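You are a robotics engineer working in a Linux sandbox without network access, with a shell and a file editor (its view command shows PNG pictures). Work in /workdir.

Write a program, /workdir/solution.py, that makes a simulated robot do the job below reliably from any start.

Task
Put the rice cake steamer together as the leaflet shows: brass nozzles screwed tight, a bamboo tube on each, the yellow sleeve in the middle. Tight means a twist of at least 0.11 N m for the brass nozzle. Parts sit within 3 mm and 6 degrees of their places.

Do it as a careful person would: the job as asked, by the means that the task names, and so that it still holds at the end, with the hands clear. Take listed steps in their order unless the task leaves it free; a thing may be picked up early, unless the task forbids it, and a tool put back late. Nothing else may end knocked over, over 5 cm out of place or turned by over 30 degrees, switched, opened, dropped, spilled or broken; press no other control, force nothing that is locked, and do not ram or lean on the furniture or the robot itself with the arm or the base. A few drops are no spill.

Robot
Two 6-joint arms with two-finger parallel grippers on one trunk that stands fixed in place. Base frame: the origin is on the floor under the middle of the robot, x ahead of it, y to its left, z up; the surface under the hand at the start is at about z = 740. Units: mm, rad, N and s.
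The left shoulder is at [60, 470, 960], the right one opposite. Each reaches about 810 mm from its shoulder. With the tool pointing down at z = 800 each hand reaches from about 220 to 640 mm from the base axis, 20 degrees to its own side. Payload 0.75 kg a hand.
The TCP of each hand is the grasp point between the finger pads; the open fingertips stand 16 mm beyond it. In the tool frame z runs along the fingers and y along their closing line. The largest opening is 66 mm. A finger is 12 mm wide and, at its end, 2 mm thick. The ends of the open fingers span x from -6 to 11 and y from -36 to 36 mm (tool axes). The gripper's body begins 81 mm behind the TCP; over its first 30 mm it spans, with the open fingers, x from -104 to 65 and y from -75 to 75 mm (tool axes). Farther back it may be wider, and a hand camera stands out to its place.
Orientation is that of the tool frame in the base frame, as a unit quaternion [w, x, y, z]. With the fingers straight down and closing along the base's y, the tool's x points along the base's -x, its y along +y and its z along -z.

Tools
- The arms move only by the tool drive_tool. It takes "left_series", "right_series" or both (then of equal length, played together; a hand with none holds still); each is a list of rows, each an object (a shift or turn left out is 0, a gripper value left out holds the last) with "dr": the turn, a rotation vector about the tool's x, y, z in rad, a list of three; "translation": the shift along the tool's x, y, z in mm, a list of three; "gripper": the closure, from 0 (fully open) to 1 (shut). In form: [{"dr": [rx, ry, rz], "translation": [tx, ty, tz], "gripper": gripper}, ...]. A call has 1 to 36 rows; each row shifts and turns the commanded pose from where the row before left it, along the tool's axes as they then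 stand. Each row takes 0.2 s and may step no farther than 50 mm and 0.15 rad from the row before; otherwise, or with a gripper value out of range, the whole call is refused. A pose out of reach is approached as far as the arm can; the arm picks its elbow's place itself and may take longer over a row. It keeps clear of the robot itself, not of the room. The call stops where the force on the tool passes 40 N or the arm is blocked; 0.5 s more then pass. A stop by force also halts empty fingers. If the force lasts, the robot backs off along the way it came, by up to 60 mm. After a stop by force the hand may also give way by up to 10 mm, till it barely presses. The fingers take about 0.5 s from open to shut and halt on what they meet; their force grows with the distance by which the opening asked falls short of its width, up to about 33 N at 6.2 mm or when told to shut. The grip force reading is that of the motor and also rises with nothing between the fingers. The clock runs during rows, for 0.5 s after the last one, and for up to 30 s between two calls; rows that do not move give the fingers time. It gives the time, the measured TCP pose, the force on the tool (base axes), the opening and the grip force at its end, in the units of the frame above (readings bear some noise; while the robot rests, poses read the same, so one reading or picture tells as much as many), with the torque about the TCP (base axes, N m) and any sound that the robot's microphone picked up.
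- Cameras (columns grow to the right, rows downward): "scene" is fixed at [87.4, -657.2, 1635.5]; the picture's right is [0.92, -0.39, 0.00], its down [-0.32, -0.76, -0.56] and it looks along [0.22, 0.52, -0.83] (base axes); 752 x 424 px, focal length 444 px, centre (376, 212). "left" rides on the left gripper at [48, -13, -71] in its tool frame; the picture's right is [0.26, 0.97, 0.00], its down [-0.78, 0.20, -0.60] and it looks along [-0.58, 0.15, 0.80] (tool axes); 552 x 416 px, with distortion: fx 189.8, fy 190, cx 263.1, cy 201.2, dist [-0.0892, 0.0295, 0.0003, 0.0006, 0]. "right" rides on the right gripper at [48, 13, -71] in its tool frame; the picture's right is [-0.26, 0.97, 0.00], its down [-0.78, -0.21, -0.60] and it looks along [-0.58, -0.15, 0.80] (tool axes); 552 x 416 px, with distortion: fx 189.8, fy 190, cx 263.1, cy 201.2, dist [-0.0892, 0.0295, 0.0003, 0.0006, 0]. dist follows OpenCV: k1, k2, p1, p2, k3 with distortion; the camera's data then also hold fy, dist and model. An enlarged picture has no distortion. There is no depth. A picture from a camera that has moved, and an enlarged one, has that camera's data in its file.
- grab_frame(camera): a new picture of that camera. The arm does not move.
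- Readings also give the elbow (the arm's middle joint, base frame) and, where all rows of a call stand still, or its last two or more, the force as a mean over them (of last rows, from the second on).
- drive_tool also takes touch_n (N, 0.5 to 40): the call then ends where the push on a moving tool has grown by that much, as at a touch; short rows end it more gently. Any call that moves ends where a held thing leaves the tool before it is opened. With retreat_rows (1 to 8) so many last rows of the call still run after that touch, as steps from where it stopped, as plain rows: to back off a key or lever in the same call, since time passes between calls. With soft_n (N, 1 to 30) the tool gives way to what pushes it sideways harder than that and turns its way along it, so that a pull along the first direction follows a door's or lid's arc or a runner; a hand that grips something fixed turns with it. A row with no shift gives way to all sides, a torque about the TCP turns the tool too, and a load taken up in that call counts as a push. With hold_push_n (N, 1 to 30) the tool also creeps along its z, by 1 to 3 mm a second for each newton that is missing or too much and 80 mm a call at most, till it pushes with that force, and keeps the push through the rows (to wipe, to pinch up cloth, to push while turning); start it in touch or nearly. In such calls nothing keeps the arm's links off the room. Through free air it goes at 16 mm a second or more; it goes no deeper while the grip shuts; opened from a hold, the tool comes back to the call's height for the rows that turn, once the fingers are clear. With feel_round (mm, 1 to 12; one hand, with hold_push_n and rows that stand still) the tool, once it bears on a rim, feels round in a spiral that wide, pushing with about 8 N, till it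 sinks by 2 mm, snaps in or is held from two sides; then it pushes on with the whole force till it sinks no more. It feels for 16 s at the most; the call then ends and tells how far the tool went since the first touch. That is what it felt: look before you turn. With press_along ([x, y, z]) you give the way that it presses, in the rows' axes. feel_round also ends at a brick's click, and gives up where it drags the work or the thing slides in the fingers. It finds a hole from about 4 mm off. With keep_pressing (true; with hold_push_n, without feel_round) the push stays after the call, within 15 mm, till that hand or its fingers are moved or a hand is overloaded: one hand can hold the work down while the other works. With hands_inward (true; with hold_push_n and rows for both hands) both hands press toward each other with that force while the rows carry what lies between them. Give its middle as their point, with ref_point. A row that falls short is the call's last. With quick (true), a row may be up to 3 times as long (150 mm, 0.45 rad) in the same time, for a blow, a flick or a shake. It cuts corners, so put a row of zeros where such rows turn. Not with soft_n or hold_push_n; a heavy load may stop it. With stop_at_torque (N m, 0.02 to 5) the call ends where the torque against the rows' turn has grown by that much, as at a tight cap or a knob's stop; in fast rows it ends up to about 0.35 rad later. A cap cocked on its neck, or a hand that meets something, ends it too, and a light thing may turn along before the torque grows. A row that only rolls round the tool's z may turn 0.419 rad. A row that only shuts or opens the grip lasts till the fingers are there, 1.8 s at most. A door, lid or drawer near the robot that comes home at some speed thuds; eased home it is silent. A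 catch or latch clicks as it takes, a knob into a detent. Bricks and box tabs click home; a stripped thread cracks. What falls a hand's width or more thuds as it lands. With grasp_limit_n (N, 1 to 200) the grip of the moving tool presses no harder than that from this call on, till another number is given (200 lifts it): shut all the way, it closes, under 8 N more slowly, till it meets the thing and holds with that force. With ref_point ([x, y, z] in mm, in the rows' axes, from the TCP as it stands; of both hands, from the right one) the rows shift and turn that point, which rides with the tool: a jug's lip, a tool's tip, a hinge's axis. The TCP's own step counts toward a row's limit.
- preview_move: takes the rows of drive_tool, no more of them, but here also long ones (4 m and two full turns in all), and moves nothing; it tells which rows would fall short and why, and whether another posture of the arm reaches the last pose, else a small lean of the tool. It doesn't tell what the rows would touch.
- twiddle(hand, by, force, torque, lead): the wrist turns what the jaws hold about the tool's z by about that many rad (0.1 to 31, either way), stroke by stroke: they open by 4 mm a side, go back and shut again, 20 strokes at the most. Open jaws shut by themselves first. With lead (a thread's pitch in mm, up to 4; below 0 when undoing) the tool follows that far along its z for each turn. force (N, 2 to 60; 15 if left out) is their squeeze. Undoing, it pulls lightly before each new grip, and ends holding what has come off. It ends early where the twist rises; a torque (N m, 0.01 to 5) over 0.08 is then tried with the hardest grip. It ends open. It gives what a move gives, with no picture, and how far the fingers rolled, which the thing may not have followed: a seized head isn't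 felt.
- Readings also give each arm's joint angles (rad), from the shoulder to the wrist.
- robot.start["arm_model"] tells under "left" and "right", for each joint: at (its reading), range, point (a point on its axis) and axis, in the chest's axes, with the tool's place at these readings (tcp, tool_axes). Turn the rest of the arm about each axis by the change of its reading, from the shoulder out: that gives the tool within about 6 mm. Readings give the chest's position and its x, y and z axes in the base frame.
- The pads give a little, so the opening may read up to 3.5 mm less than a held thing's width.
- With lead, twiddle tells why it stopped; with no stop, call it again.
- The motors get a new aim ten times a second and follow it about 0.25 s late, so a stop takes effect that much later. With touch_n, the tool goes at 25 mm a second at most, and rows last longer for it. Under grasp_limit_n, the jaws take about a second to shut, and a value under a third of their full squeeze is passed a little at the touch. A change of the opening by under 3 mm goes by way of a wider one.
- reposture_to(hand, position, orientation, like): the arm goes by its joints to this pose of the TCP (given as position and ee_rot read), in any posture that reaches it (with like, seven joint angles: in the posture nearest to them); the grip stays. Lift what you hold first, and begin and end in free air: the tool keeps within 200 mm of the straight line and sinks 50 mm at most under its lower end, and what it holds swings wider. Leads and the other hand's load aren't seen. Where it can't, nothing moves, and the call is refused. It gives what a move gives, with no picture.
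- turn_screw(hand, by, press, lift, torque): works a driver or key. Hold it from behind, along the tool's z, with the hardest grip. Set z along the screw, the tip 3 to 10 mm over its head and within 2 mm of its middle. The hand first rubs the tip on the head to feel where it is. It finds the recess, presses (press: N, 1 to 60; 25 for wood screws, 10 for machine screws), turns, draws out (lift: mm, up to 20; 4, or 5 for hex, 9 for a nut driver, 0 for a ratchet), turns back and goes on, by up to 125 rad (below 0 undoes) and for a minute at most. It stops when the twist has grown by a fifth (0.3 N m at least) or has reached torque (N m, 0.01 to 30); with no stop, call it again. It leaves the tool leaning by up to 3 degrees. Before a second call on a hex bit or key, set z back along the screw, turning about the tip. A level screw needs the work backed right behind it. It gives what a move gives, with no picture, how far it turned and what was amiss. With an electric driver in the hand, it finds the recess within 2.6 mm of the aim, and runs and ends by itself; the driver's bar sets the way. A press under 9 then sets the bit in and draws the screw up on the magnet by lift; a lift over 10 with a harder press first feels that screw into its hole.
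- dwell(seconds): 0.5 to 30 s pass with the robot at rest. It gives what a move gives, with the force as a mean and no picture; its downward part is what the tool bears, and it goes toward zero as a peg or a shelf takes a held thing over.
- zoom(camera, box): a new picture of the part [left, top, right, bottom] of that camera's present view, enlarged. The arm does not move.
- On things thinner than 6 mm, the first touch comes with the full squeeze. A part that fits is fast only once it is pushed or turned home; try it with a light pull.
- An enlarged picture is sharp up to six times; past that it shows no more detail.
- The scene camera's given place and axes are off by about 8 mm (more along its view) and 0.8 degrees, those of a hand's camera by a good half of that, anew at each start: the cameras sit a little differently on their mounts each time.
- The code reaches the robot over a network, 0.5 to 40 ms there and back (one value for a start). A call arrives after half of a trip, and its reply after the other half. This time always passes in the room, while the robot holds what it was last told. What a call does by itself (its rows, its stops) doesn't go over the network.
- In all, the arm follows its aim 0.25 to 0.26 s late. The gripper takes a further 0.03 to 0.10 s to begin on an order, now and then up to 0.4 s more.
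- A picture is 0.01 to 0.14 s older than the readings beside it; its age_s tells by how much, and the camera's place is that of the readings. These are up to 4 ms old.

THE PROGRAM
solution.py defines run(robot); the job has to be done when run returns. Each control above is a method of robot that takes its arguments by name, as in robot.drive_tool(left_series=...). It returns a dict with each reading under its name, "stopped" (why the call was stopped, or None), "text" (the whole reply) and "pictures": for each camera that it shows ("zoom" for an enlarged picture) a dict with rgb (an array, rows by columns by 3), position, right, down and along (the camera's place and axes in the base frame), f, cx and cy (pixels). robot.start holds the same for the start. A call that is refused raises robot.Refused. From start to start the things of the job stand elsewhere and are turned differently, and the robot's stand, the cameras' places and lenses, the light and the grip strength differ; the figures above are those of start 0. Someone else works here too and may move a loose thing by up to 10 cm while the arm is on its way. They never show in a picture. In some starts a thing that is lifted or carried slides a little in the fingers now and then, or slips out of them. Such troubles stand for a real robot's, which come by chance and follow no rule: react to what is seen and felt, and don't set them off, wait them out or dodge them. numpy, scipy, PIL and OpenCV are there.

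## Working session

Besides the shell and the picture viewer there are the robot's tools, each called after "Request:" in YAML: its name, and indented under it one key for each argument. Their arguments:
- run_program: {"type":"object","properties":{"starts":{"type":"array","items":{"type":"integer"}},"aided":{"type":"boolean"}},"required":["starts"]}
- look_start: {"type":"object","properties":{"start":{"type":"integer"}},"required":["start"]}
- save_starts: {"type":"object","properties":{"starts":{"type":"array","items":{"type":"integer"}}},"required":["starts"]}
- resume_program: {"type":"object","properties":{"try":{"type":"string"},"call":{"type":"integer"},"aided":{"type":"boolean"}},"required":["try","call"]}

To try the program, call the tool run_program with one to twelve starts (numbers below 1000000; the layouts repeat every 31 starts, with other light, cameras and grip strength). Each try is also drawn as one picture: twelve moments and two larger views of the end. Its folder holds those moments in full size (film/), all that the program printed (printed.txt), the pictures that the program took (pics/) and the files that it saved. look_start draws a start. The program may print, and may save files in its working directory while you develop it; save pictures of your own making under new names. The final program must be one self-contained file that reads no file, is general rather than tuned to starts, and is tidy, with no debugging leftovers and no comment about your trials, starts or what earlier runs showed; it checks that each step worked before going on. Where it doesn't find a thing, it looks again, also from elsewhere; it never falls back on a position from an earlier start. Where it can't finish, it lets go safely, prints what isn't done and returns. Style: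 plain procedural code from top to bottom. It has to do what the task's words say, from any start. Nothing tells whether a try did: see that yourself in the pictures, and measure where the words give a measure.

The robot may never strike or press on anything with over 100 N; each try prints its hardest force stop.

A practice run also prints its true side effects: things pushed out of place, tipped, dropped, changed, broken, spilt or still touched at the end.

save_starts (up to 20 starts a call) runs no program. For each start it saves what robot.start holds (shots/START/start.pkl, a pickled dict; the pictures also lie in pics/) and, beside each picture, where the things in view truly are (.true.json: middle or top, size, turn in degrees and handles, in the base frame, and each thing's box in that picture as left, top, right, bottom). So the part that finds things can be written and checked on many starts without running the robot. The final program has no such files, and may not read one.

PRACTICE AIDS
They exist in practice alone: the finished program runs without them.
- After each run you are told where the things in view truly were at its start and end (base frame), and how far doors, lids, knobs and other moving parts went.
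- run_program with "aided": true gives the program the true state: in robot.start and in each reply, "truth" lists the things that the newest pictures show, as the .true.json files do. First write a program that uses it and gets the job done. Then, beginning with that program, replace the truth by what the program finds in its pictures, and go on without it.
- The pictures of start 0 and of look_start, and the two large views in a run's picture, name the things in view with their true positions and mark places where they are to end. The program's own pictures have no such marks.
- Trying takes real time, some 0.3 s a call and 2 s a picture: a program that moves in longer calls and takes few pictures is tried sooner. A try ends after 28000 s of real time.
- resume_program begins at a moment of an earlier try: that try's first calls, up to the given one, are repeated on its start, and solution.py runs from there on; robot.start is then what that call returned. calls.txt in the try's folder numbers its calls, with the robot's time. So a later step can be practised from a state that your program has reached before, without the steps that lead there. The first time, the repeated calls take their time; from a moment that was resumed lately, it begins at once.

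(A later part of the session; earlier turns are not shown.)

```bash
cd /workdir; wc -l src/*.py dev.py; ls runs | tail -8
```

```text
  136 src/a_core.py
  125 src/b_move.py
  210 src/c_see.py
  196 src/d_calib.py
  109 src/e_parts.py
  271 src/f_find.py
  109 src/g_room.py
  234 src/h_plan.py
  241 src/i_act.py
  199 src/j_main.py
   83 dev.py
 1913 total
020_start5
020_start6
020_start7
020_start8
020_start9
021_start10
021_start2
021_start3
```

```bash
cd /workdir; cat src/a_core.py src/b_move.py src/c_see.py
```

```text
"""Puts the rice cake steamer together: lid, three screwed nozzles, three tubes, three sleeves.

The hand cameras first calibrate the arms and find the parts. Every part is measured again just
before it is gripped, while it is held, and after it is let go. Lengths are in mm, angles in rad.
"""
from types import SimpleNamespace as Bag

import cv2
import numpy as np
from scipy.spatial.transform import Rotation

S = Bag()  # the robot, its last reply, and what is known of the arms and of the things
X, Y, Z = np.eye(3)


class Trouble(Exception):
    """A step didn't go as it should."""


# ---------------------------------------------------------------- poses, as 4 x 4 matrices or arrays of them

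def unit(v):
    return v / np.linalg.norm(v, axis=-1, keepdims=True)


def length(v):
    return np.linalg.norm(v, axis=-1)


def at(p):
    p = np.asarray(p, float)
    T = np.zeros(p.shape[:-1] + (4, 4)) + np.eye(4)
    T[..., :3, 3] = p
    return T


def about(axis, angle):
    """A turn about X, Y or Z."""
    k = int(np.argmax(axis))
    i, j = (k + 1) % 3, (k + 2) % 3
    T = np.zeros(np.shape(angle) + (4, 4)) + np.eye(4)
    T[..., i, i] = T[..., j, j] = np.cos(angle)
    T[..., j, i], T[..., i, j] = np.sin(angle), -np.sin(angle)
    return T


def frame(R, p):
    T = at(p)
    T[..., :3, :3] = R
    return T


def turn(vector):
    return cv2.Rodrigues(np.asarray(vector, float))[0]


def turn_vector(R):
    return Rotation.from_matrix(R).as_rotvec()


def place(T):
    return T[..., :3, 3]


def apply(T, points):
    return points @ np.swapaxes(T[..., :3, :3], -1, -2) + (place(T) if T.ndim == 2 else place(T)[..., None, :])


def inverse(T):
    return np.linalg.inv(T)


def between(A, B, share):
    R = A[:3, :3] @ turn(share * turn_vector(A[:3, :3].T @ B[:3, :3]))
    return frame(R, place(A) + share * (place(B) - place(A)))


def gap(A, B):
    """The distance and the angle between two poses."""
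    return length(place(A) - place(B)), length(turn_vector(A[:3, :3].T @ B[:3, :3]))


def tilt_of(T):
    return np.arccos(np.clip(T[..., 2, 2], -1, 1))


def yaw_of(T):
    return np.arctan2(T[..., 1, 0], T[..., 0, 0])


def pointing(p, heading=0.0, lean=0.0):
    """A tool pose with the fingers down, leaning toward the heading; the camera looks that way too."""
    return at(p) @ about(Z, heading) @ about(Y, np.pi - np.asarray(lean))


def grid(*axes):
    return np.stack(np.meshgrid(*axes, indexing="ij"), -1).reshape(-1, len(axes)).astype(float)


# ---------------------------------------------------------------- the arms

SIDE = {"left": 1, "right": -1}
ELBOW_OFFSET, UPPER_ARM, FOREARM, HAND, WIDEST = 59.55, 300.0, 300.0, 199.7, 66.0
JOINT_LOW = np.array([-2.2, -1.5, 0.42, -2.7, 0.22, -2.95])
JOINT_HIGH = np.array([2.2, 1.17, 2.7, 2.7, 2.1, 2.95])


def shoulder(hand):
    return np.array([60.0, SIDE[hand] * 470.0, 960.0])


def forward(hand, q):
    s, q = -SIDE[hand], np.moveaxis(q, -1, 0)
    elbow = at(shoulder(hand)) @ about(Z, s * q[0]) @ about(Y, q[1]) @ at([ELBOW_OFFSET, 0, UPPER_ARM])
    wrist = elbow @ about(Y, q[2]) @ at(FOREARM * Z)
    return wrist @ about(Z, s * q[3]) @ about(Y, q[4]) @ about(Z, s * q[5]) @ at(HAND * Z)


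def backward(hand, T):
    """The joint angles of tool poses; NaN where the arm is too short."""
    s, w = -SIDE[hand], place(T) - HAND * T[..., :3, 2] - shoulder(hand)
    upper, span = np.hypot(ELBOW_OFFSET, UPPER_ARM), length(w)
    span = np.where((span > 100) & (span < upper + FOREARM), span, np.nan)
    waist, slope = np.arctan2(w[..., 1], w[..., 0]), np.arctan2(length(w[..., :2]), w[..., 2])
    first = slope - np.arccos((upper**2 + span**2 - FOREARM**2) / (2 * upper * span))
    first -= np.arctan2(ELBOW_OFFSET, UPPER_ARM)
    second = slope + np.arccos((FOREARM**2 + span**2 - upper**2) / (2 * FOREARM * span))
    M = about(Y, -second) @ about(Z, -waist) @ T
    return np.stack([s * waist, first, second - first, s * np.arctan2(M[..., 1, 2], M[..., 0, 2]),
                     tilt_of(M), s * np.arctan2(M[..., 2, 1], -M[..., 2, 0])], -1)


def slack(hand, q):
    """How far true joint angles are from the nearest limit; below 0 if out of reach."""
    q = q - S.arm[hand].offsets
    return np.nan_to_num(np.minimum(q - JOINT_LOW, JOINT_HIGH - q).min(-1), nan=-1)


# ---------------------------------------------------------------- moving the soft arms

JOINT_BAND = np.array([0.0013, 0.0105, 0.0033, 0.003, 0.0015, 0.0015])  # half of the friction's dead band
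JOINT_STILL = np.array([0.0005, 0.0007, 0.001, 0.004, 0.004, 0.006])


def read_pose(hand):
    w, x, y, z = S.reply[hand + "_ee_rot"]
    return frame(Rotation.from_quat([x, y, z, w]).as_matrix(), S.reply[hand + "_position"])


def motors(hand):
    """The motors' angles, refined by the finer reading of the tool's pose."""
    coarse = np.array(S.reply[hand + "_joint angles"])[[0, 1, 3, 4, 5, 6]]
    fine = backward(hand, read_pose(hand))
    return fine if np.abs(fine - coarse).max() < 0.02 else coarse


def joints(hand):
    return motors(hand) + S.arm[hand].offsets


def tool(hand):
    """Where the tool truly is."""
    return forward(hand, joints(hand))


def opening(hand):
    return S.reply[hand + "_opening"]


def forget_aim(hand):
    """At the start and after a stop, the robot's aim lies where the arm stands."""
    arm = S.arm[hand]
    arm.aim, arm.sag, arm.way = motors(hand), np.zeros(6), np.zeros(6)


def send(hand, rows, **options):
    for k in range(0, len(rows), 36):
        S.reply = S.robot.drive_tool(**{hand + "_series": rows[k:k + 36]}, **options)
        if S.reply["stopped"] or "out of reach" in S.reply["text"]:
            forget_aim(hand)
            raise Trouble(f"the {hand} arm " + ("was stopped" if S.reply["stopped"] else "fell short"))


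def drive(hand, path):
    """Drive through true joint angles. Each joint's aim leads by its sag and by its friction band."""
    arm = S.arm[hand]
    if np.isnan(path).any() or slack(hand, path).min() < min(-0.06, slack(hand, joints(hand)) - 0.02):
        raise Trouble(f"a pose is out of the {hand} arm's reach")
    last = turned = motors(hand)
    aim, way, lead, rows = arm.aim, arm.way, arm.aim - last, []
    for q in path - arm.offsets:
        moving = np.abs(q - last) > JOINT_STILL
        flips = moving & (np.sign(q - last) != way)
        way = np.where(moving, np.sign(q - last), way)
        lead = np.where(flips, arm.sag + way * JOINT_BAND, lead)
        turned, last = np.where(flips, last, turned), np.where(moving, q, last)
        A, B = forward(hand, aim), forward(hand, last + lead)
        far, angle = gap(A, B)
        n = int(max(far / 48, angle / 0.145)) + 1
        for k in range(n):
            step = inverse(between(A, B, k / n)) @ between(A, B, (k + 1) / n)
            rows.append({"translation": place(step).tolist(), "dr": turn_vector(step[:3, :3]).tolist()})
        aim = last + lead
    send(hand, rows + [{}])
    q = motors(hand)
    if np.abs(aim - q).max() > 0.25:
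        forget_aim(hand)
        raise Trouble(f"the {hand} arm didn't get where it was sent")
    arm.sag = np.where((q - turned) * way > 0.003, aim - q - way * JOINT_BAND, arm.sag)
    arm.aim, arm.way = aim, way


def step_to(hand, T):
    drive(hand, backward(hand, T[None]))


def eased(rows):
    """Shares of a way, one for each row, that begin and end gently."""
    n = max(1, int(np.ceil(rows)))
    steps = np.ones(n) if n < 3 else np.r_[0.3, 0.7, np.ones(n - 2), 0.7, 0.3]
    return np.cumsum(steps) / steps.sum()


def line(hand, T, speed=80):
    """Move straight to a pose."""
    A = tool(hand)
    far, angle = gap(A, T)
    drive(hand, backward(hand, np.array([between(A, T, s) for s in eased(max(far, 300 * angle) / (0.2 * speed))])))


def rise(hand, height, speed=80):
    line(hand, at(height * Z) @ tool(hand), speed)


def settle(hand, T, point=np.zeros(3), within=0.6, axes=(1, 1, 1)):
    """Correct what the soft joints leave over, till a point of the tool's frame is where T has it along these axes."""
    for _ in range(6):
        A = tool(hand)
        miss, askew = (apply(T, point) - apply(A, point)) * axes, all(axes) and gap(A, T)[1] > 0.015
        if length(miss * [1, 1, 0.5]) < within and not askew:
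            return
        step_to(hand, T if askew else at(0.9 * miss) @ A)


def roll(hand, angle, push=0.0):
    """Turn the last joint alone, and follow along the tool's z."""
    arm, n = S.arm[hand], int(abs(angle) / 0.41) + 1
    send(hand, [{"dr": [0, 0, float(angle / n)], "translation": [0, 0, float(push / n)]}] * n + [{}])
    arm.aim = backward(hand, forward(hand, arm.aim) @ at(push * Z) @ about(Z, angle))
    arm.way[5] = np.sign(-SIDE[hand] * angle) or arm.way[5]


def jaws(hand, width):
    send(hand, [{"gripper": float(1 - min(width, WIDEST) / WIDEST)}])


def swing_path(hand, a, b, speed=180):
    """Joint angles from a to b, one set for each row."""
    tips = place(forward(hand, a + np.linspace(0, 1, 7)[:, None] * (b - a)))
    rows = max(length(np.diff(tips, axis=0)).sum() / (0.2 * speed), np.abs(b - a).max() / (0.2 * speed / 270))
    return a + eased(rows)[:, None] * (b - a)


# ---------------------------------------------------------------- pictures, outlines and fits

def make_view(picture, camera, width):
    """A picture with its camera's true pose and its colour gradients."""
    rgb = picture["rgb"]
    soft = np.log(cv2.GaussianBlur(rgb.astype(np.float32), (0, 0), 0.8) + 30)
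    gx, gy = (cv2.Sobel(soft, cv2.CV_32F, a, 1 - a, scale=2500).astype(np.int16) for a in (1, 0))
    k1, k2, p1, p2 = np.array(picture.get("dist", np.zeros(5)), float)[:4]
    grain = np.percentile(length(gx[::3, ::3]), 30)
    return Bag(rgb=rgb, gx=gx, gy=gy, width=width, camera=camera, lens=(k1, k2, p1, p2),
               f=np.array([picture["f"], picture.get("fy", picture["f"])]),
               centre=np.array([picture["cx"], picture["cy"]]), faint=max(240, 3.5 * grain),
               usable=np.ones(rgb.shape[:2], bool))


def project(view, points):
    """Pixels and depths of points. What lies outside of the lens's field gets a pixel off the picture."""
    v = (points - place(view.camera)) @ view.camera[:3, :3]
    depth = np.maximum(v[..., 2], 1e-3)
    x, y = np.clip(v[..., 0] / depth, -2.3, 2.3), np.clip(v[..., 1] / depth, -2.3, 2.3)
    k1, k2, p1, p2 = view.lens
    r = x * x + y * y
    bulge = 1 + r * (k1 + k2 * r)
    pixels = np.stack([x * bulge + 2 * p1 * x * y + p2 * (r + 2 * x * x),
                       y * bulge + p1 * (r + 2 * y * y) + 2 * p2 * x * y], -1)
    return pixels * view.f + view.centre, depth


def lookup(image, pixels, outside=0):
    u, v = np.rint(pixels[..., 0]).astype(int), np.rint(pixels[..., 1]).astype(int)
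    inside = (u >= 2) & (v >= 2) & (u < image.shape[1] - 2) & (v < image.shape[0] - 2)
    values = image[np.where(inside, v, 0), np.where(inside, u, 0)]
    values[~inside] = outside
    return values


def loop(half_x, half_y, radius, z, x=0.0, y=0.0, spacing=2.5):
    """Points and tangents round a level rectangle with round corners."""
    a = np.linspace(0, 2 * np.pi, max(24, 4 * int(np.pi * radius / spacing / 2)), endpoint=False) + 0.01
    c, s = np.cos(a), np.sin(a)
    parts = [np.c_[x + np.sign(c) * (half_x - radius) + radius * c,
                   y + np.sign(s) * (half_y - radius) + radius * s, z + 0 * a, -s, c, 0 * a]]
    for sign in (1, -1):
        if half_x > radius:
            parts.append(stroke([x - half_x + radius, y + sign * half_y, z], [x + half_x - radius, y + sign * half_y, z], 4))
        if half_y > radius:
            parts.append(stroke([x + sign * half_x, y - half_y + radius, z], [x + sign * half_x, y + half_y - radius, z], 4))
    return np.vstack(parts)


def ring(radius, z, x=0.0, y=0.0):
    return loop(radius, radius, radius, z, x, y)


def stroke(a, b, spacing=2.5):
    a, b = np.array(a, float), np.array(b, float)
    n = max(2, int(length(b - a) / spacing))
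    return np.c_[a + (b - a) * ((np.arange(n)[:, None] + 0.5) / n), np.tile(unit(b - a), (n, 1))]


def shape(lines=(), rods=(), blocks=(), slabs=()):
    """Edges (lines), upright cylinders (x, y, radius, foot, top) and boxes (low, high corner).

    Rods and blocks show their silhouettes and hide what is behind them; slabs only hide."""
    return Bag(lines=list(lines), rods=list(rods), blocks=list(blocks), slabs=list(slabs))


def inside(form, points):
    """Which points lie in the form's solids."""
    out = np.zeros(len(points), bool)
    for low, high in form.blocks + form.slabs:
        out |= ((points > low) & (points < high)).all(1)
    for x, y, radius, foot, top in form.rods:
        out |= (length(points[:, :2] - [x, y]) < radius) & (points[:, 2] > foot) & (points[:, 2] < top)
    return out


def hidden(form, eye, points):
    """Which points the form's solids hide from the eye; all in the form's frame."""
    d = points - eye
    d = np.where(np.abs(d) < 1e-9, 1e-9, d)
    out = np.zeros(len(points), bool)
    for low, high in form.blocks + form.slabs:
        a, b = (np.add(low, 0.3) - eye) / d, (np.subtract(high, 0.3) - eye) / d
        near, far = np.minimum(a, b).max(1), np.maximum(a, b).min(1)
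        out |= (near < far) & (near < 1) & (far > 0)
    for x, y, radius, foot, top in form.rods:
        e = eye[:2] - [x, y]
        flat = (d[:, :2] ** 2).sum(1)
        mid = -(d[:, :2] @ e) / flat
        half = np.sqrt(np.maximum(mid**2 - (e @ e - (radius - 0.3) ** 2) / flat, 0))
        a, b = (foot + 0.3 - eye[2]) / d[:, 2], (top - 0.3 - eye[2]) / d[:, 2]
        near, far = np.maximum(mid - half, np.minimum(a, b)), np.minimum(mid + half, np.maximum(a, b))
        out |= (near < far) & (near < 1) & (far > 0)
    return out


def outline(form, eye):
    """Points and tangents of the edges that an eye sees; all in the form's frame."""
    parts = list(form.lines)
    for x, y, radius, foot, top in form.rods:
        e = eye[:2] - [x, y]
        if length(e) > radius + 1:
            for sign in (1, -1):
                a = np.arctan2(e[1], e[0]) + sign * np.arccos(radius / length(e))
                p = [x + radius * np.cos(a), y + radius * np.sin(a)]
                parts.append(stroke([*p, foot], [*p, top], 3.5))
    for low, high in form.blocks:
        faces = [(low, np.less(eye, low)), (high, np.greater(eye, high))]
        for k in range(3):
            i, j = (k + 1) % 3, (k + 2) % 3
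            for at_i, shows_i in faces:
                for at_j, shows_j in faces:
                    if shows_i[i] != shows_j[j]:
                        a, b = np.zeros(3), np.zeros(3)
                        a[[i, j, k]], b[[i, j, k]] = (at_i[i], at_j[j], low[k] + 1), (at_i[i], at_j[j], high[k] - 1)
                        parts.append(stroke(a, b))
    edges = np.vstack(parts)
    return edges[~hidden(form, eye, edges[:, :3])]


def visible_edges(view, form, T, others):
    eye = place(view.camera)
    edges = outline(form, apply(inverse(T), eye))
    points, tangents = apply(T, edges[:, :3]), edges[:, 3:] @ T[:3, :3].T
    shown = lookup(view.usable, project(view, points)[0], False)
    for other in others:
        back = inverse(other.pose)
        shown &= ~hidden(other.form, apply(back, eye), apply(back, points))
    return points[shown], tangents[shown]


def match_edges(view, points, tangents, reach):
    """For each point: how far the picture's edge lies beside it (mm), how clear it is, and
    how that distance changes as the point moves."""
    pixels, depth = project(view, points)
    slope = np.stack([project(view, points + 0.1 * e)[0] - pixels for e in np.eye(3)], -1) / 0.1
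    along = unit(np.einsum("nij,nj->ni", slope, tangents) + 1e-9)
    across = np.c_[-along[:, 1], along[:, 0]]
    pull = np.einsum("ni,nij->nj", across, slope)
    scale = length(pull)
    span = np.maximum(reach * scale, 1.6)
    steps = np.arange(-np.ceil(min(span.max(), 60)) - 1, np.ceil(min(span.max(), 60)) + 1.1, 0.7)
    steps -= steps.mean()
    probes = (pixels[:, None] + steps[:, None] * across[:, None]).astype(np.float32)
    gx, gy = (cv2.remap(g, probes, None, cv2.INTER_LINEAR) for g in (view.gx, view.gy))
    a, b = across[:, :1, None], across[:, 1:, None]
    crossing = length(gx * a + gy * b)
    strength = (crossing - 1.5 * length(gy * a - gx * b)) * lookup(view.usable, probes, False)
    left, mid, right = crossing[:, :-2], crossing[:, 1:-1], crossing[:, 2:]
    strength, steps = strength[:, 1:-1], steps[1:-1]
    peaks = (mid >= left) & (mid > right) & (strength > 0.5 * view.faint)
    clear = strength / (np.abs(strength) + view.faint)
    merit = peaks * clear * np.exp(-0.7 * (steps / span[:, None]) ** 2) * (np.abs(steps) <= span[:, None])
    n, best = np.arange(len(points)), merit.argmax(1)
    fine = 0.35 * (right - left)[n, best] / np.maximum((2 * mid - left - right)[n, best], 1e-9)
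    found = merit[n, best] > 0
    return np.where(found, steps[best] + fine, 0) / scale, found * clear[n, best], pull / scale[:, None], scale


def robust_step(found, reach, firm, away):
    """A least-squares step that discounts stray edges, and the share of the edges that match after it.

    found has a row for each edge point: its distance, clearness and scale, and the distance's derivatives."""
    off, clear, scale, J = found[:, 0], found[:, 1], found[:, 2], found[:, 3:]
    spread, step = np.hypot(0.3, 0.4 / scale), np.zeros(len(away))
    for loose in (0.6 * reach, 0.4 * reach, 0.25 * reach, 0.25 * reach):
        w = clear / (1 + ((off - J @ step) / np.maximum(loose, spread)) ** 2) ** 2 / spread**2 / 6
        step = np.linalg.solve(J.T @ (J * w[:, None]) + firm, J.T @ (w * off) - firm @ away)
    return step, np.mean(clear * np.exp(-0.5 * ((off - J @ step) / (1.3 * spread)) ** 2))


def fit(views, form, T, shift, tilt, reaches, others=()):
    """Move a pose till the form's outline lies on the pictures' edges. Gives it and the share that matches.

    shift (mm) and tilt (degrees) tell how far it may move along and about the base's axes."""
    first, firm, share = T, np.diag(1 / (np.r_[shift, np.radians(tilt)] + 1e-5) ** 2), 0.0
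    for reach in reaches:
        found = []
        for view in views:
            points, tangents = visible_edges(view, form, T, others)
            if len(points) >= 15:
                off, clear, pull, scale = match_edges(view, points, tangents, reach)
                found.append(np.c_[off, clear, scale, pull, np.cross(points - place(T), pull)])
        if not found:
            return first, 0.0
        away = np.r_[place(T) - place(first), turn_vector(T[:3, :3] @ first[:3, :3].T)]
        step, share = robust_step(np.vstack(found), reach, firm, away)
        T = frame(turn(step[3:]) @ T[:3, :3], place(T) + step[:3])
    return T, share


def scan(views, form, poses, shifts, step, others=(), count=2):
    """The poses whose outlines lie best on the pictures' edges, each tried at all the shifts (step mm apart)."""
    scores = np.zeros((len(poses), len(shifts)))
    for view in views:
        doubled = ((view.gx + np.complex64(1j) * view.gy) ** 2).sum(2)
        doubled *= view.usable / (np.abs(doubled) + np.float32(1.5 * view.faint) ** 2)
        blur = np.clip(0.35 * step * view.f[0] / project(view, place(poses[0]))[1], 0.7, 12)
        field = cv2.GaussianBlur(np.dstack([doubled.real, doubled.imag]), (0, 0), blur).view(np.complex64)[..., 0]
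        field *= max(1, blur / 2)
        for score, T in zip(scores, poses):
            points, tangents = visible_edges(view, form, T, others)
            few = slice(0, None, len(points) // 70 + 1)
            along = (project(view, points[few] + 0.1 * tangents[few])[0] - project(view, points[few])[0]) @ [1, 1j]
            found = lookup(field, project(view, points[few] + shifts[:, None])[0])
            score -= (found * np.exp(-2j * np.angle(along))).real.sum(1) / (len(along) + 15)
    return [at(shifts[scores[k].argmax()]) @ poses[k] for k in np.argsort(-scores.max(1))[:count]]
```

```bash
cd /workdir; cat src/d_calib.py src/e_parts.py
```

```text
# ---------------------------------------------------------------- where the cameras and the hands truly are

# One finger in the tool's axes, y counted from half of the opening: three edges, and solids that cover it.
FINGER_EDGES = [[(-3.0, 0.3, 13), (-23.05, 6.0, -40)], [(7.9, 3.4, 13.3), (16.54, 22.44, -30)],
                [(-0.3, 0.05, 16), (5.9, 0.2, 16)]]
FINGER_HULLS = [[(-1.8, 0, 16), (7.4, 0.2, 16), (7.4, 2.2, 16), (16.5, 22.4, -30), (19, 7, -45), (-30, 7.5, -56),
                 (-20, 30, -45)],
                [(16.5, 8, -30), (20, 22, -33), (20, 44, -37), (24, 44, -48), (24, 8, -48), (-30, 7.5, -56),
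                 (-30, 7, -85), (10, 7, -80), (10, 50, -75)]]
SPREAD = np.r_[np.radians([0.4, 0.7, 1.0, 2.5, 2.5, 2.5]), [0.4] * 3, np.radians([0.25] * 3)]  # joints, then mount


def given_pose(picture):
    axes = np.array([picture["right"], picture["down"], picture["along"]], float).T
    return frame(Rotation.from_matrix(axes).as_matrix(), picture["position"])


def finger_points(points, side, width):
    return (np.array(points, float) + [0, width / 2, 0]) * [1, side, 1]


def finger_edges(width):
    return [stroke(*finger_points(edge, side, width), 1.5) for side in (1, -1) for edge in FINGER_EDGES]


def mask_fingers(view, mount):
    seen_from_tool = Bag(**{**vars(view), "camera": mount})
    mask = np.zeros(view.usable.shape, np.uint8)
    for side in (1, -1):
        for hull in FINGER_HULLS:
            corners = finger_points(hull, side, view.width)
            shares = np.linspace(0, 1, 5)[:, None, None, None]
            cloud = (corners + shares * (corners[:, None] - corners)).reshape(-1, 3)
            cv2.fillConvexPoly(mask, cv2.convexHull(np.rint(project(seen_from_tool, cloud)[0]).astype(np.int32)), 1)
    margin = 2 * int(view.f[0] / 70) + 1
    view.usable = cv2.dilate(mask, np.ones((margin, margin), np.uint8)) == 0


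def camera_of(hand, angles):
    """The true pose of a hand's camera at these motor angles."""
    return forward(hand, angles + S.arm[hand].offsets) @ S.arm[hand].mount


def hand_view(hand, picture):
    """A picture's own pose tells the motors' angles more finely than the readings do."""
    angles = backward(hand, given_pose(picture) @ inverse(S.arm[hand].given_mount))
    angles = angles if np.abs(angles - picture["angles"]).max() < 0.03 else picture["angles"]
    view = make_view(picture, camera_of(hand, angles), picture["width"])
    view.hand, view.angles = hand, angles
    mask_fingers(view, S.arm[hand].mount)
    return view


def snapshot(hand, box=None):
    """A picture of a hand's camera, or of a part of its field, with the arm at rest."""
    S.reply = S.robot.dwell(seconds=0.5)
    if box is None:
        picture = S.robot.grab_frame(camera=hand)["pictures"][hand]
    else:
        picture = S.robot.zoom(camera=hand, box=[int(side) for side in box])["pictures"]["zoom"]
    return {**picture, "angles": motors(hand), "width": opening(hand), "tool": read_pose(hand)}


def find_mount(hand, pictures):
    """Find the camera's pose on the hand from the open fingers: they alone stay put in all pictures."""
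    arm, given = S.arm[hand], np.array([inverse(p["tool"]) @ given_pose(p) for p in pictures])
    arm.given_mount = nominal = frame(Rotation.from_matrix(given[:, :3, :3]).mean().as_matrix(), place(given).mean(0))
    steady = np.percentile(np.array([p["rgb"] for p in pictures]), 70, axis=0).astype(np.uint8)
    view = make_view({**pictures[0], "rgb": steady}, nominal, WIDEST)
    light = cv2.GaussianBlur(np.log(steady.mean(2, dtype=np.float32) + 20), (0, 0), 1.5)
    edges = finger_edges(WIDEST)
    inward = np.vstack([np.tile(d, (len(e), 1)) for e, d in zip(edges, [X, -X, -Z] * 2)])[::2] * 1.5
    points = np.vstack(edges)[::2, :3]
    across = np.arange(-14, 14.1, 1.0)
    best, offset = -np.inf, None
    for along in np.arange(-26, 26.1, 2.0):
        shifts = grid(across, across, [along])[:, None] @ nominal[:3, :3].T
        outer, inner = (lookup(light, project(view, points + s * inward - shifts)[0]) for s in (-1, 1))
        contrast = (outer - inner).clip(-1, 0.8).mean(1)
        if contrast.max() > best:
            best, offset = contrast.max(), shifts[contrast.argmax(), 0]
    fingers = shape([e - np.r_[place(nominal) + offset, 0, 0, 0] for e in edges])
    T, share = fit([view], fingers, at(place(nominal)), (8, 8, 8), (0.35,) * 3, (3, 2, 1.5, 1, 0.7, 0.7))
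    if share < 0.4:
        raise Trouble(f"the {hand} camera doesn't show its fingers clearly")
    arm.mount = arm.rough_mount = at(place(nominal) + offset) @ inverse(T) @ nominal


def rays(view, pixels):
    K = np.array([[view.f[0], 0, view.centre[0]], [0, view.f[1], view.centre[1]], [0, 0, 1]])
    flat = cv2.undistortPointsIter(np.array(pixels, float)[:, None], K, np.array(view.lens), None, None, (3, 40, 1e-9))
    return np.c_[flat[:, 0], np.ones(len(flat))]


def tie_points(views):
    """Spots that show in three or more views: rows of (spot, view, ray in the camera's axes)."""
    sift, matcher, found, root = cv2.SIFT_create(1500, contrastThreshold=0.01), cv2.BFMatcher(), [], {}
    for view in views:
        free = cv2.erode(view.usable.astype(np.uint8), np.ones((7, 7), np.uint8))
        keys, looks = sift.detectAndCompute(cv2.cvtColor(view.rgb, cv2.COLOR_RGB2GRAY), free)
        looks = np.sqrt(looks / looks.sum(1, keepdims=True))
        found.append((rays(view, [k.pt for k in keys]), looks))

    def leader(key):
        while root.setdefault(key, key) != key:
            key = root[key]
        return key

    for i, a in enumerate(views):
        for j, b in enumerate(views[:i]):
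            base = b.camera[:3, 3] - a.camera[:3, 3]
            if np.linalg.norm(base) > 400:
                continue
            pairs = np.array([(m.queryIdx, m.trainIdx) for m, n in matcher.knnMatch(found[i][1], found[j][1], k=2)
                              if m.distance < 0.78 * n.distance], int).reshape(-1, 2)
            u, v = found[i][0][pairs[:, 0]], found[j][0][pairs[:, 1]]
            fair = np.abs((unit(np.cross(base, u @ a.camera[:3, :3].T)) * unit(v @ b.camera[:3, :3].T)).sum(1)) < 0.25
            if fair.sum() < 12:
                continue
            agree = cv2.findEssentialMat(u[fair, :2], v[fair, :2], np.eye(3), cv2.RANSAC, 0.999, 0.9 / a.f[0])[1]
            if agree is not None and agree.sum() >= 12:
                for m, n in pairs[fair][agree[:, 0] > 0]:
                    root[leader((i, m))] = leader((j, n))
    tracks = {}
    for key in list(root):
        tracks.setdefault(leader(key), []).append(key)
    tracks = [t for t in tracks.values() if len({i for i, _ in t}) == len(t) >= 3]
    return np.array([(k, i, *unit(found[i][0][m])) for k, track in enumerate(tracks) for i, m in track])


def triangulate(ties, cameras, weights):
    """The spots, and for each sighting its miss (rad) and its distance."""
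    spot, T = ties[:, 0].astype(int), cameras[ties[:, 1].astype(int)]
    d = np.einsum("nij,nj->ni", T[:, :3, :3], ties[:, 2:])
    A = (np.eye(3) - d[:, :, None] * d[:, None, :]) * weights[:, None, None]
    rows = np.c_[A.reshape(-1, 9), np.einsum("nij,nj->ni", A, T[:, :3, 3])]
    sums = np.stack([np.bincount(spot, column) for column in rows.T], 1)
    spots = np.linalg.solve(sums[:, :9].reshape(-1, 3, 3) + 1e-9 * np.eye(3), sums[:, 9:, None])[..., 0]
    v = spots[spot] - T[:, :3, 3]
    return spots, np.cross(unit(v), d), np.linalg.norm(v, axis=1)


def assume(errors, views):
    """Take these errors of the joints and of the cameras' mounts, in units of SPREAD. Gives the views' cameras."""
    for arm, e in zip(S.arm.values(), errors.reshape(2, -1) * SPREAD):
        arm.offsets, arm.mount = e[:6], at(e[6:9]) @ arm.rough_mount @ frame(turn(e[9:]), 0 * Z)
    for view in views:
        view.camera = camera_of(view.hand, view.angles)
    return np.array([view.camera for view in views])


def calibrate(views):
    """Find the errors that make all views agree. Gives them, how firm they are, and well-seen spots of the room."""
    ties = tie_points(views)
    if len(ties) < 150:
        raise Trouble("the pictures have too little in common to calibrate the arms")
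    errors, trust, near = np.zeros(2 * len(SPREAD)), np.ones(len(ties)), 1.0
    for _ in range(14):
        spots, miss, distance = triangulate(ties, assume(errors, views), trust * near)
        miss = length(miss)
        trust, near = 1 / (1 + (miss / max(0.002, 1.5 * np.median(miss))) ** 2), (300 / distance.clip(100, 3000)) ** 2
        r = [(triangulate(ties, assume(errors + 1e-3 * e, views), trust * near)[1] * np.sqrt(trust)[:, None]).ravel()
             for e in np.vstack([0 * errors, np.eye(len(errors))])]
        J = (np.array(r[1:]) - r[0]).T / 1e-3 / 0.012
        firm = J.T @ J + np.eye(len(errors))
        errors -= np.linalg.solve(firm, J.T @ r[0] / 0.012 + errors)
    assume(errors, views)
    return errors, firm, spots[np.bincount(ties[:, 0].astype(int), miss > 0.006) == 0]


def refine(views, things, errors, firm):
    """Improve the calibration, and the places of level things with it: their sizes and heights are known."""
    n, first = len(errors), errors
    for reach in (8, 6, 4, 3, 2, 1.5, 1.2, 1):
        nudged = np.array([assume(errors + 1e-3 * e, views) for e in np.eye(n)])
        motion = (nudged @ inverse(assume(errors, views)) - np.eye(4)) / 1e-3
        found = []
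        for view, moves in zip(views, np.swapaxes(motion, 0, 1)):
            for k, thing in enumerate(things):
                if length(place(view.camera) - place(thing.pose)) > 400:
                    continue
                points, tangents = visible_edges(view, thing.form, thing.pose, but(thing, S.things))
                if len(points) >= 20:
                    off, clear, pull, scale = match_edges(view, points, tangents, reach)
                    own = np.zeros((len(points), len(things), 3))
                    own[:, k] = np.c_[pull[:, :2], np.cross(points - place(thing.pose), pull)[:, 2] / 100]
                    found.append(np.c_[off, clear, scale, -(apply(moves, points) * pull).sum(2).T, own.reshape(len(off), -1)])
        held = np.eye(n + 3 * len(things)) / 25
        held[:n, :n] = firm
        step = robust_step(np.vstack(found), reach, held, np.r_[errors - first, np.zeros(3 * len(things))])[0]
        errors = errors + step[:n]
        for thing, (x, y, yaw) in zip(things, step[n:].reshape(-1, 3)):
            thing.pose = at([x, y, 0]) @ thing.pose @ about(Z, yaw / 100)
    assume(errors, views)


# ---------------------------------------------------------------- the things, each from the middle of its foot

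TABLE, BOARD, RIM, SKIRT = 740.0, 10.0, 65.0, 8.0
PLATE, STUD_TOP, STUDS, TAB_Y = 12.0, 21.1, (-70.0, 0.0, 70.0), 50.9
DISC_TOP, THREAD = 12.0, 4.5  # a nozzle rests THREAD over the plate before it is screwed down


def board_form(half_x, half_y, pegs):
    return shape([loop(half_x, half_y, 1, BOARD)], [(x, 44, 8, BOARD, 23) for x in pegs],
                 [([-half_x, half_y - 6, BOARD], [half_x, half_y, 32])], [([-half_x, -half_y, 0], [half_x, half_y, BOARD])])


FORMS = {
    "boiler": shape([loop(115, 55, 8.5, RIM), loop(113, 53, 6.5, RIM)],
                    blocks=[([115, -21.6, 43], [133, 21.6, 48]), ([-133, -21.6, 43], [-115, 21.6, 48])],
                    slabs=[([-115, -55, 0], [115, 55, RIM - 1])]),
    "lid": shape([loop(116.4, 56.8, 9.5, PLATE)] + [ring(r, STUD_TOP, x) for x in STUDS for r in (4.7, 3.3)],
                 [(x, 0, 5.8, PLATE, STUD_TOP - 2) for x in STUDS],
                 [([-17.4, y - 3.5, PLATE], [17.4, y + 3.5, 29]) for y in (-TAB_Y, TAB_Y)],
                 [([-116, -56, SKIRT], [116, 56, PLATE])]),
    "nozzle": shape([ring(19.9, 0), ring(19.65, DISC_TOP), ring(9, DISC_TOP), ring(7, 35), ring(3.95, 35)],
                    [(0, 0, 19.9, 0, DISC_TOP - 0.2), (0, 0, 9, DISC_TOP, 31)]),
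    "tube": shape([ring(r, z) for r in (13.9, 10.3) for z in (0.5, 109.5)], [(0, 0, 14, 0.5, 109.5)]),
    "sleeve": shape([ring(18.2, 0), ring(15, 0), ring(18.2, 55), ring(15, 55)], [(0, 0, 19, 0.5, 54)]),
    "nozzle board": board_form(135, 125, ()),
    "tube board": board_form(110, 110, STUDS),
}
HEIGHT = {"nozzle": 35.0, "tube": 110.0, "sleeve": 55.0}
ROUND_PARTS = [("sleeve", "red"), ("sleeve", "green"), ("sleeve", "yellow")] + 3 * [("tube", "bamboo")] + 3 * [("nozzle", "brass")]


class Thing:
    """stud is the number of the stud that a part has been put on; on tells that the lid has been put on."""

    def __init__(self, kind, colour=None):
        self.kind, self.colour, self.form = kind, colour, FORMS[kind]
        self.pose, self.stud, self.tight, self.on = None, None, False, False

    def __str__(self):
        return f"{self.colour} {self.kind}" if self.colour else self.kind


def solids(form):
    """The corners of the form's convex pieces."""
    pieces = [np.vstack([ring(radius, z, x, y)[:, :3] for z in (foot, top)]) for x, y, radius, foot, top in form.rods]
    return pieces + [grid(*zip(low, high)) for low, high in form.blocks + form.slabs]


def corners(thing):
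    return apply(thing.pose, np.vstack(solids(thing.form)))


def thing_cloud(thing):
    points = np.vstack([thing.form.lines[0][::2, :3]] + [piece[::3] for piece in solids(thing.form)])
    return np.vstack([points * [1, 1, share] for share in (0, 0.33, 0.67, 1)])


def middle(thing):
    return corners(thing).mean(0)


def but(thing, things):
    """The other things, as far as their places are known."""
    return [t for t in things if t is not thing and t.pose is not None]


def over(thing, points, margin=0.0):
    """Which points lie over a board or over the boiler's body."""
    low, high = thing.form.slabs[0]
    return (np.abs(apply(inverse(thing.pose), points)[..., :2]) < np.add(high[:2], margin)).all(-1)


def level_at(points):
    """The height of the table or board at these points."""
    return TABLE + BOARD * np.any([over(board, points) for board in S.boards], axis=0)


def loose_parts():
    return [t for t in S.things if t.kind in HEIGHT and t.stud is None]


def mounted(kind, stud):
    return next((t for t in S.things if t.kind == kind and t.stud == stud), None)


def seat(kind, stud, tight=True):
    """Where a part belongs on the lid."""
    height = DISC_TOP if kind != "nozzle" else 0 if tight else THREAD
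    return S.lid.pose @ at([STUDS[stud], 0, PLATE + height])


def follow_lid():
    """Count the studs from right to left, and keep the parts on them."""
    if S.lid.pose[1, 0] < 0:
        S.lid.pose = S.lid.pose @ about(Z, np.pi)
    for thing in S.things:
        if thing.stud is not None:
            thing.pose = seat(thing.kind, thing.stud, thing.tight)


def note_stud(thing):
    """Note on which stud a part has been seen to sit, if on any."""
    thing.stud = None
    for stud in range(len(STUDS)):
        local = inverse(seat(thing.kind, stud, False)) @ thing.pose
        if length(local[:2, 3]) < 7 and -8 < local[2, 3] < 3 and tilt_of(local) < 0.15:
            thing.stud = stud
```

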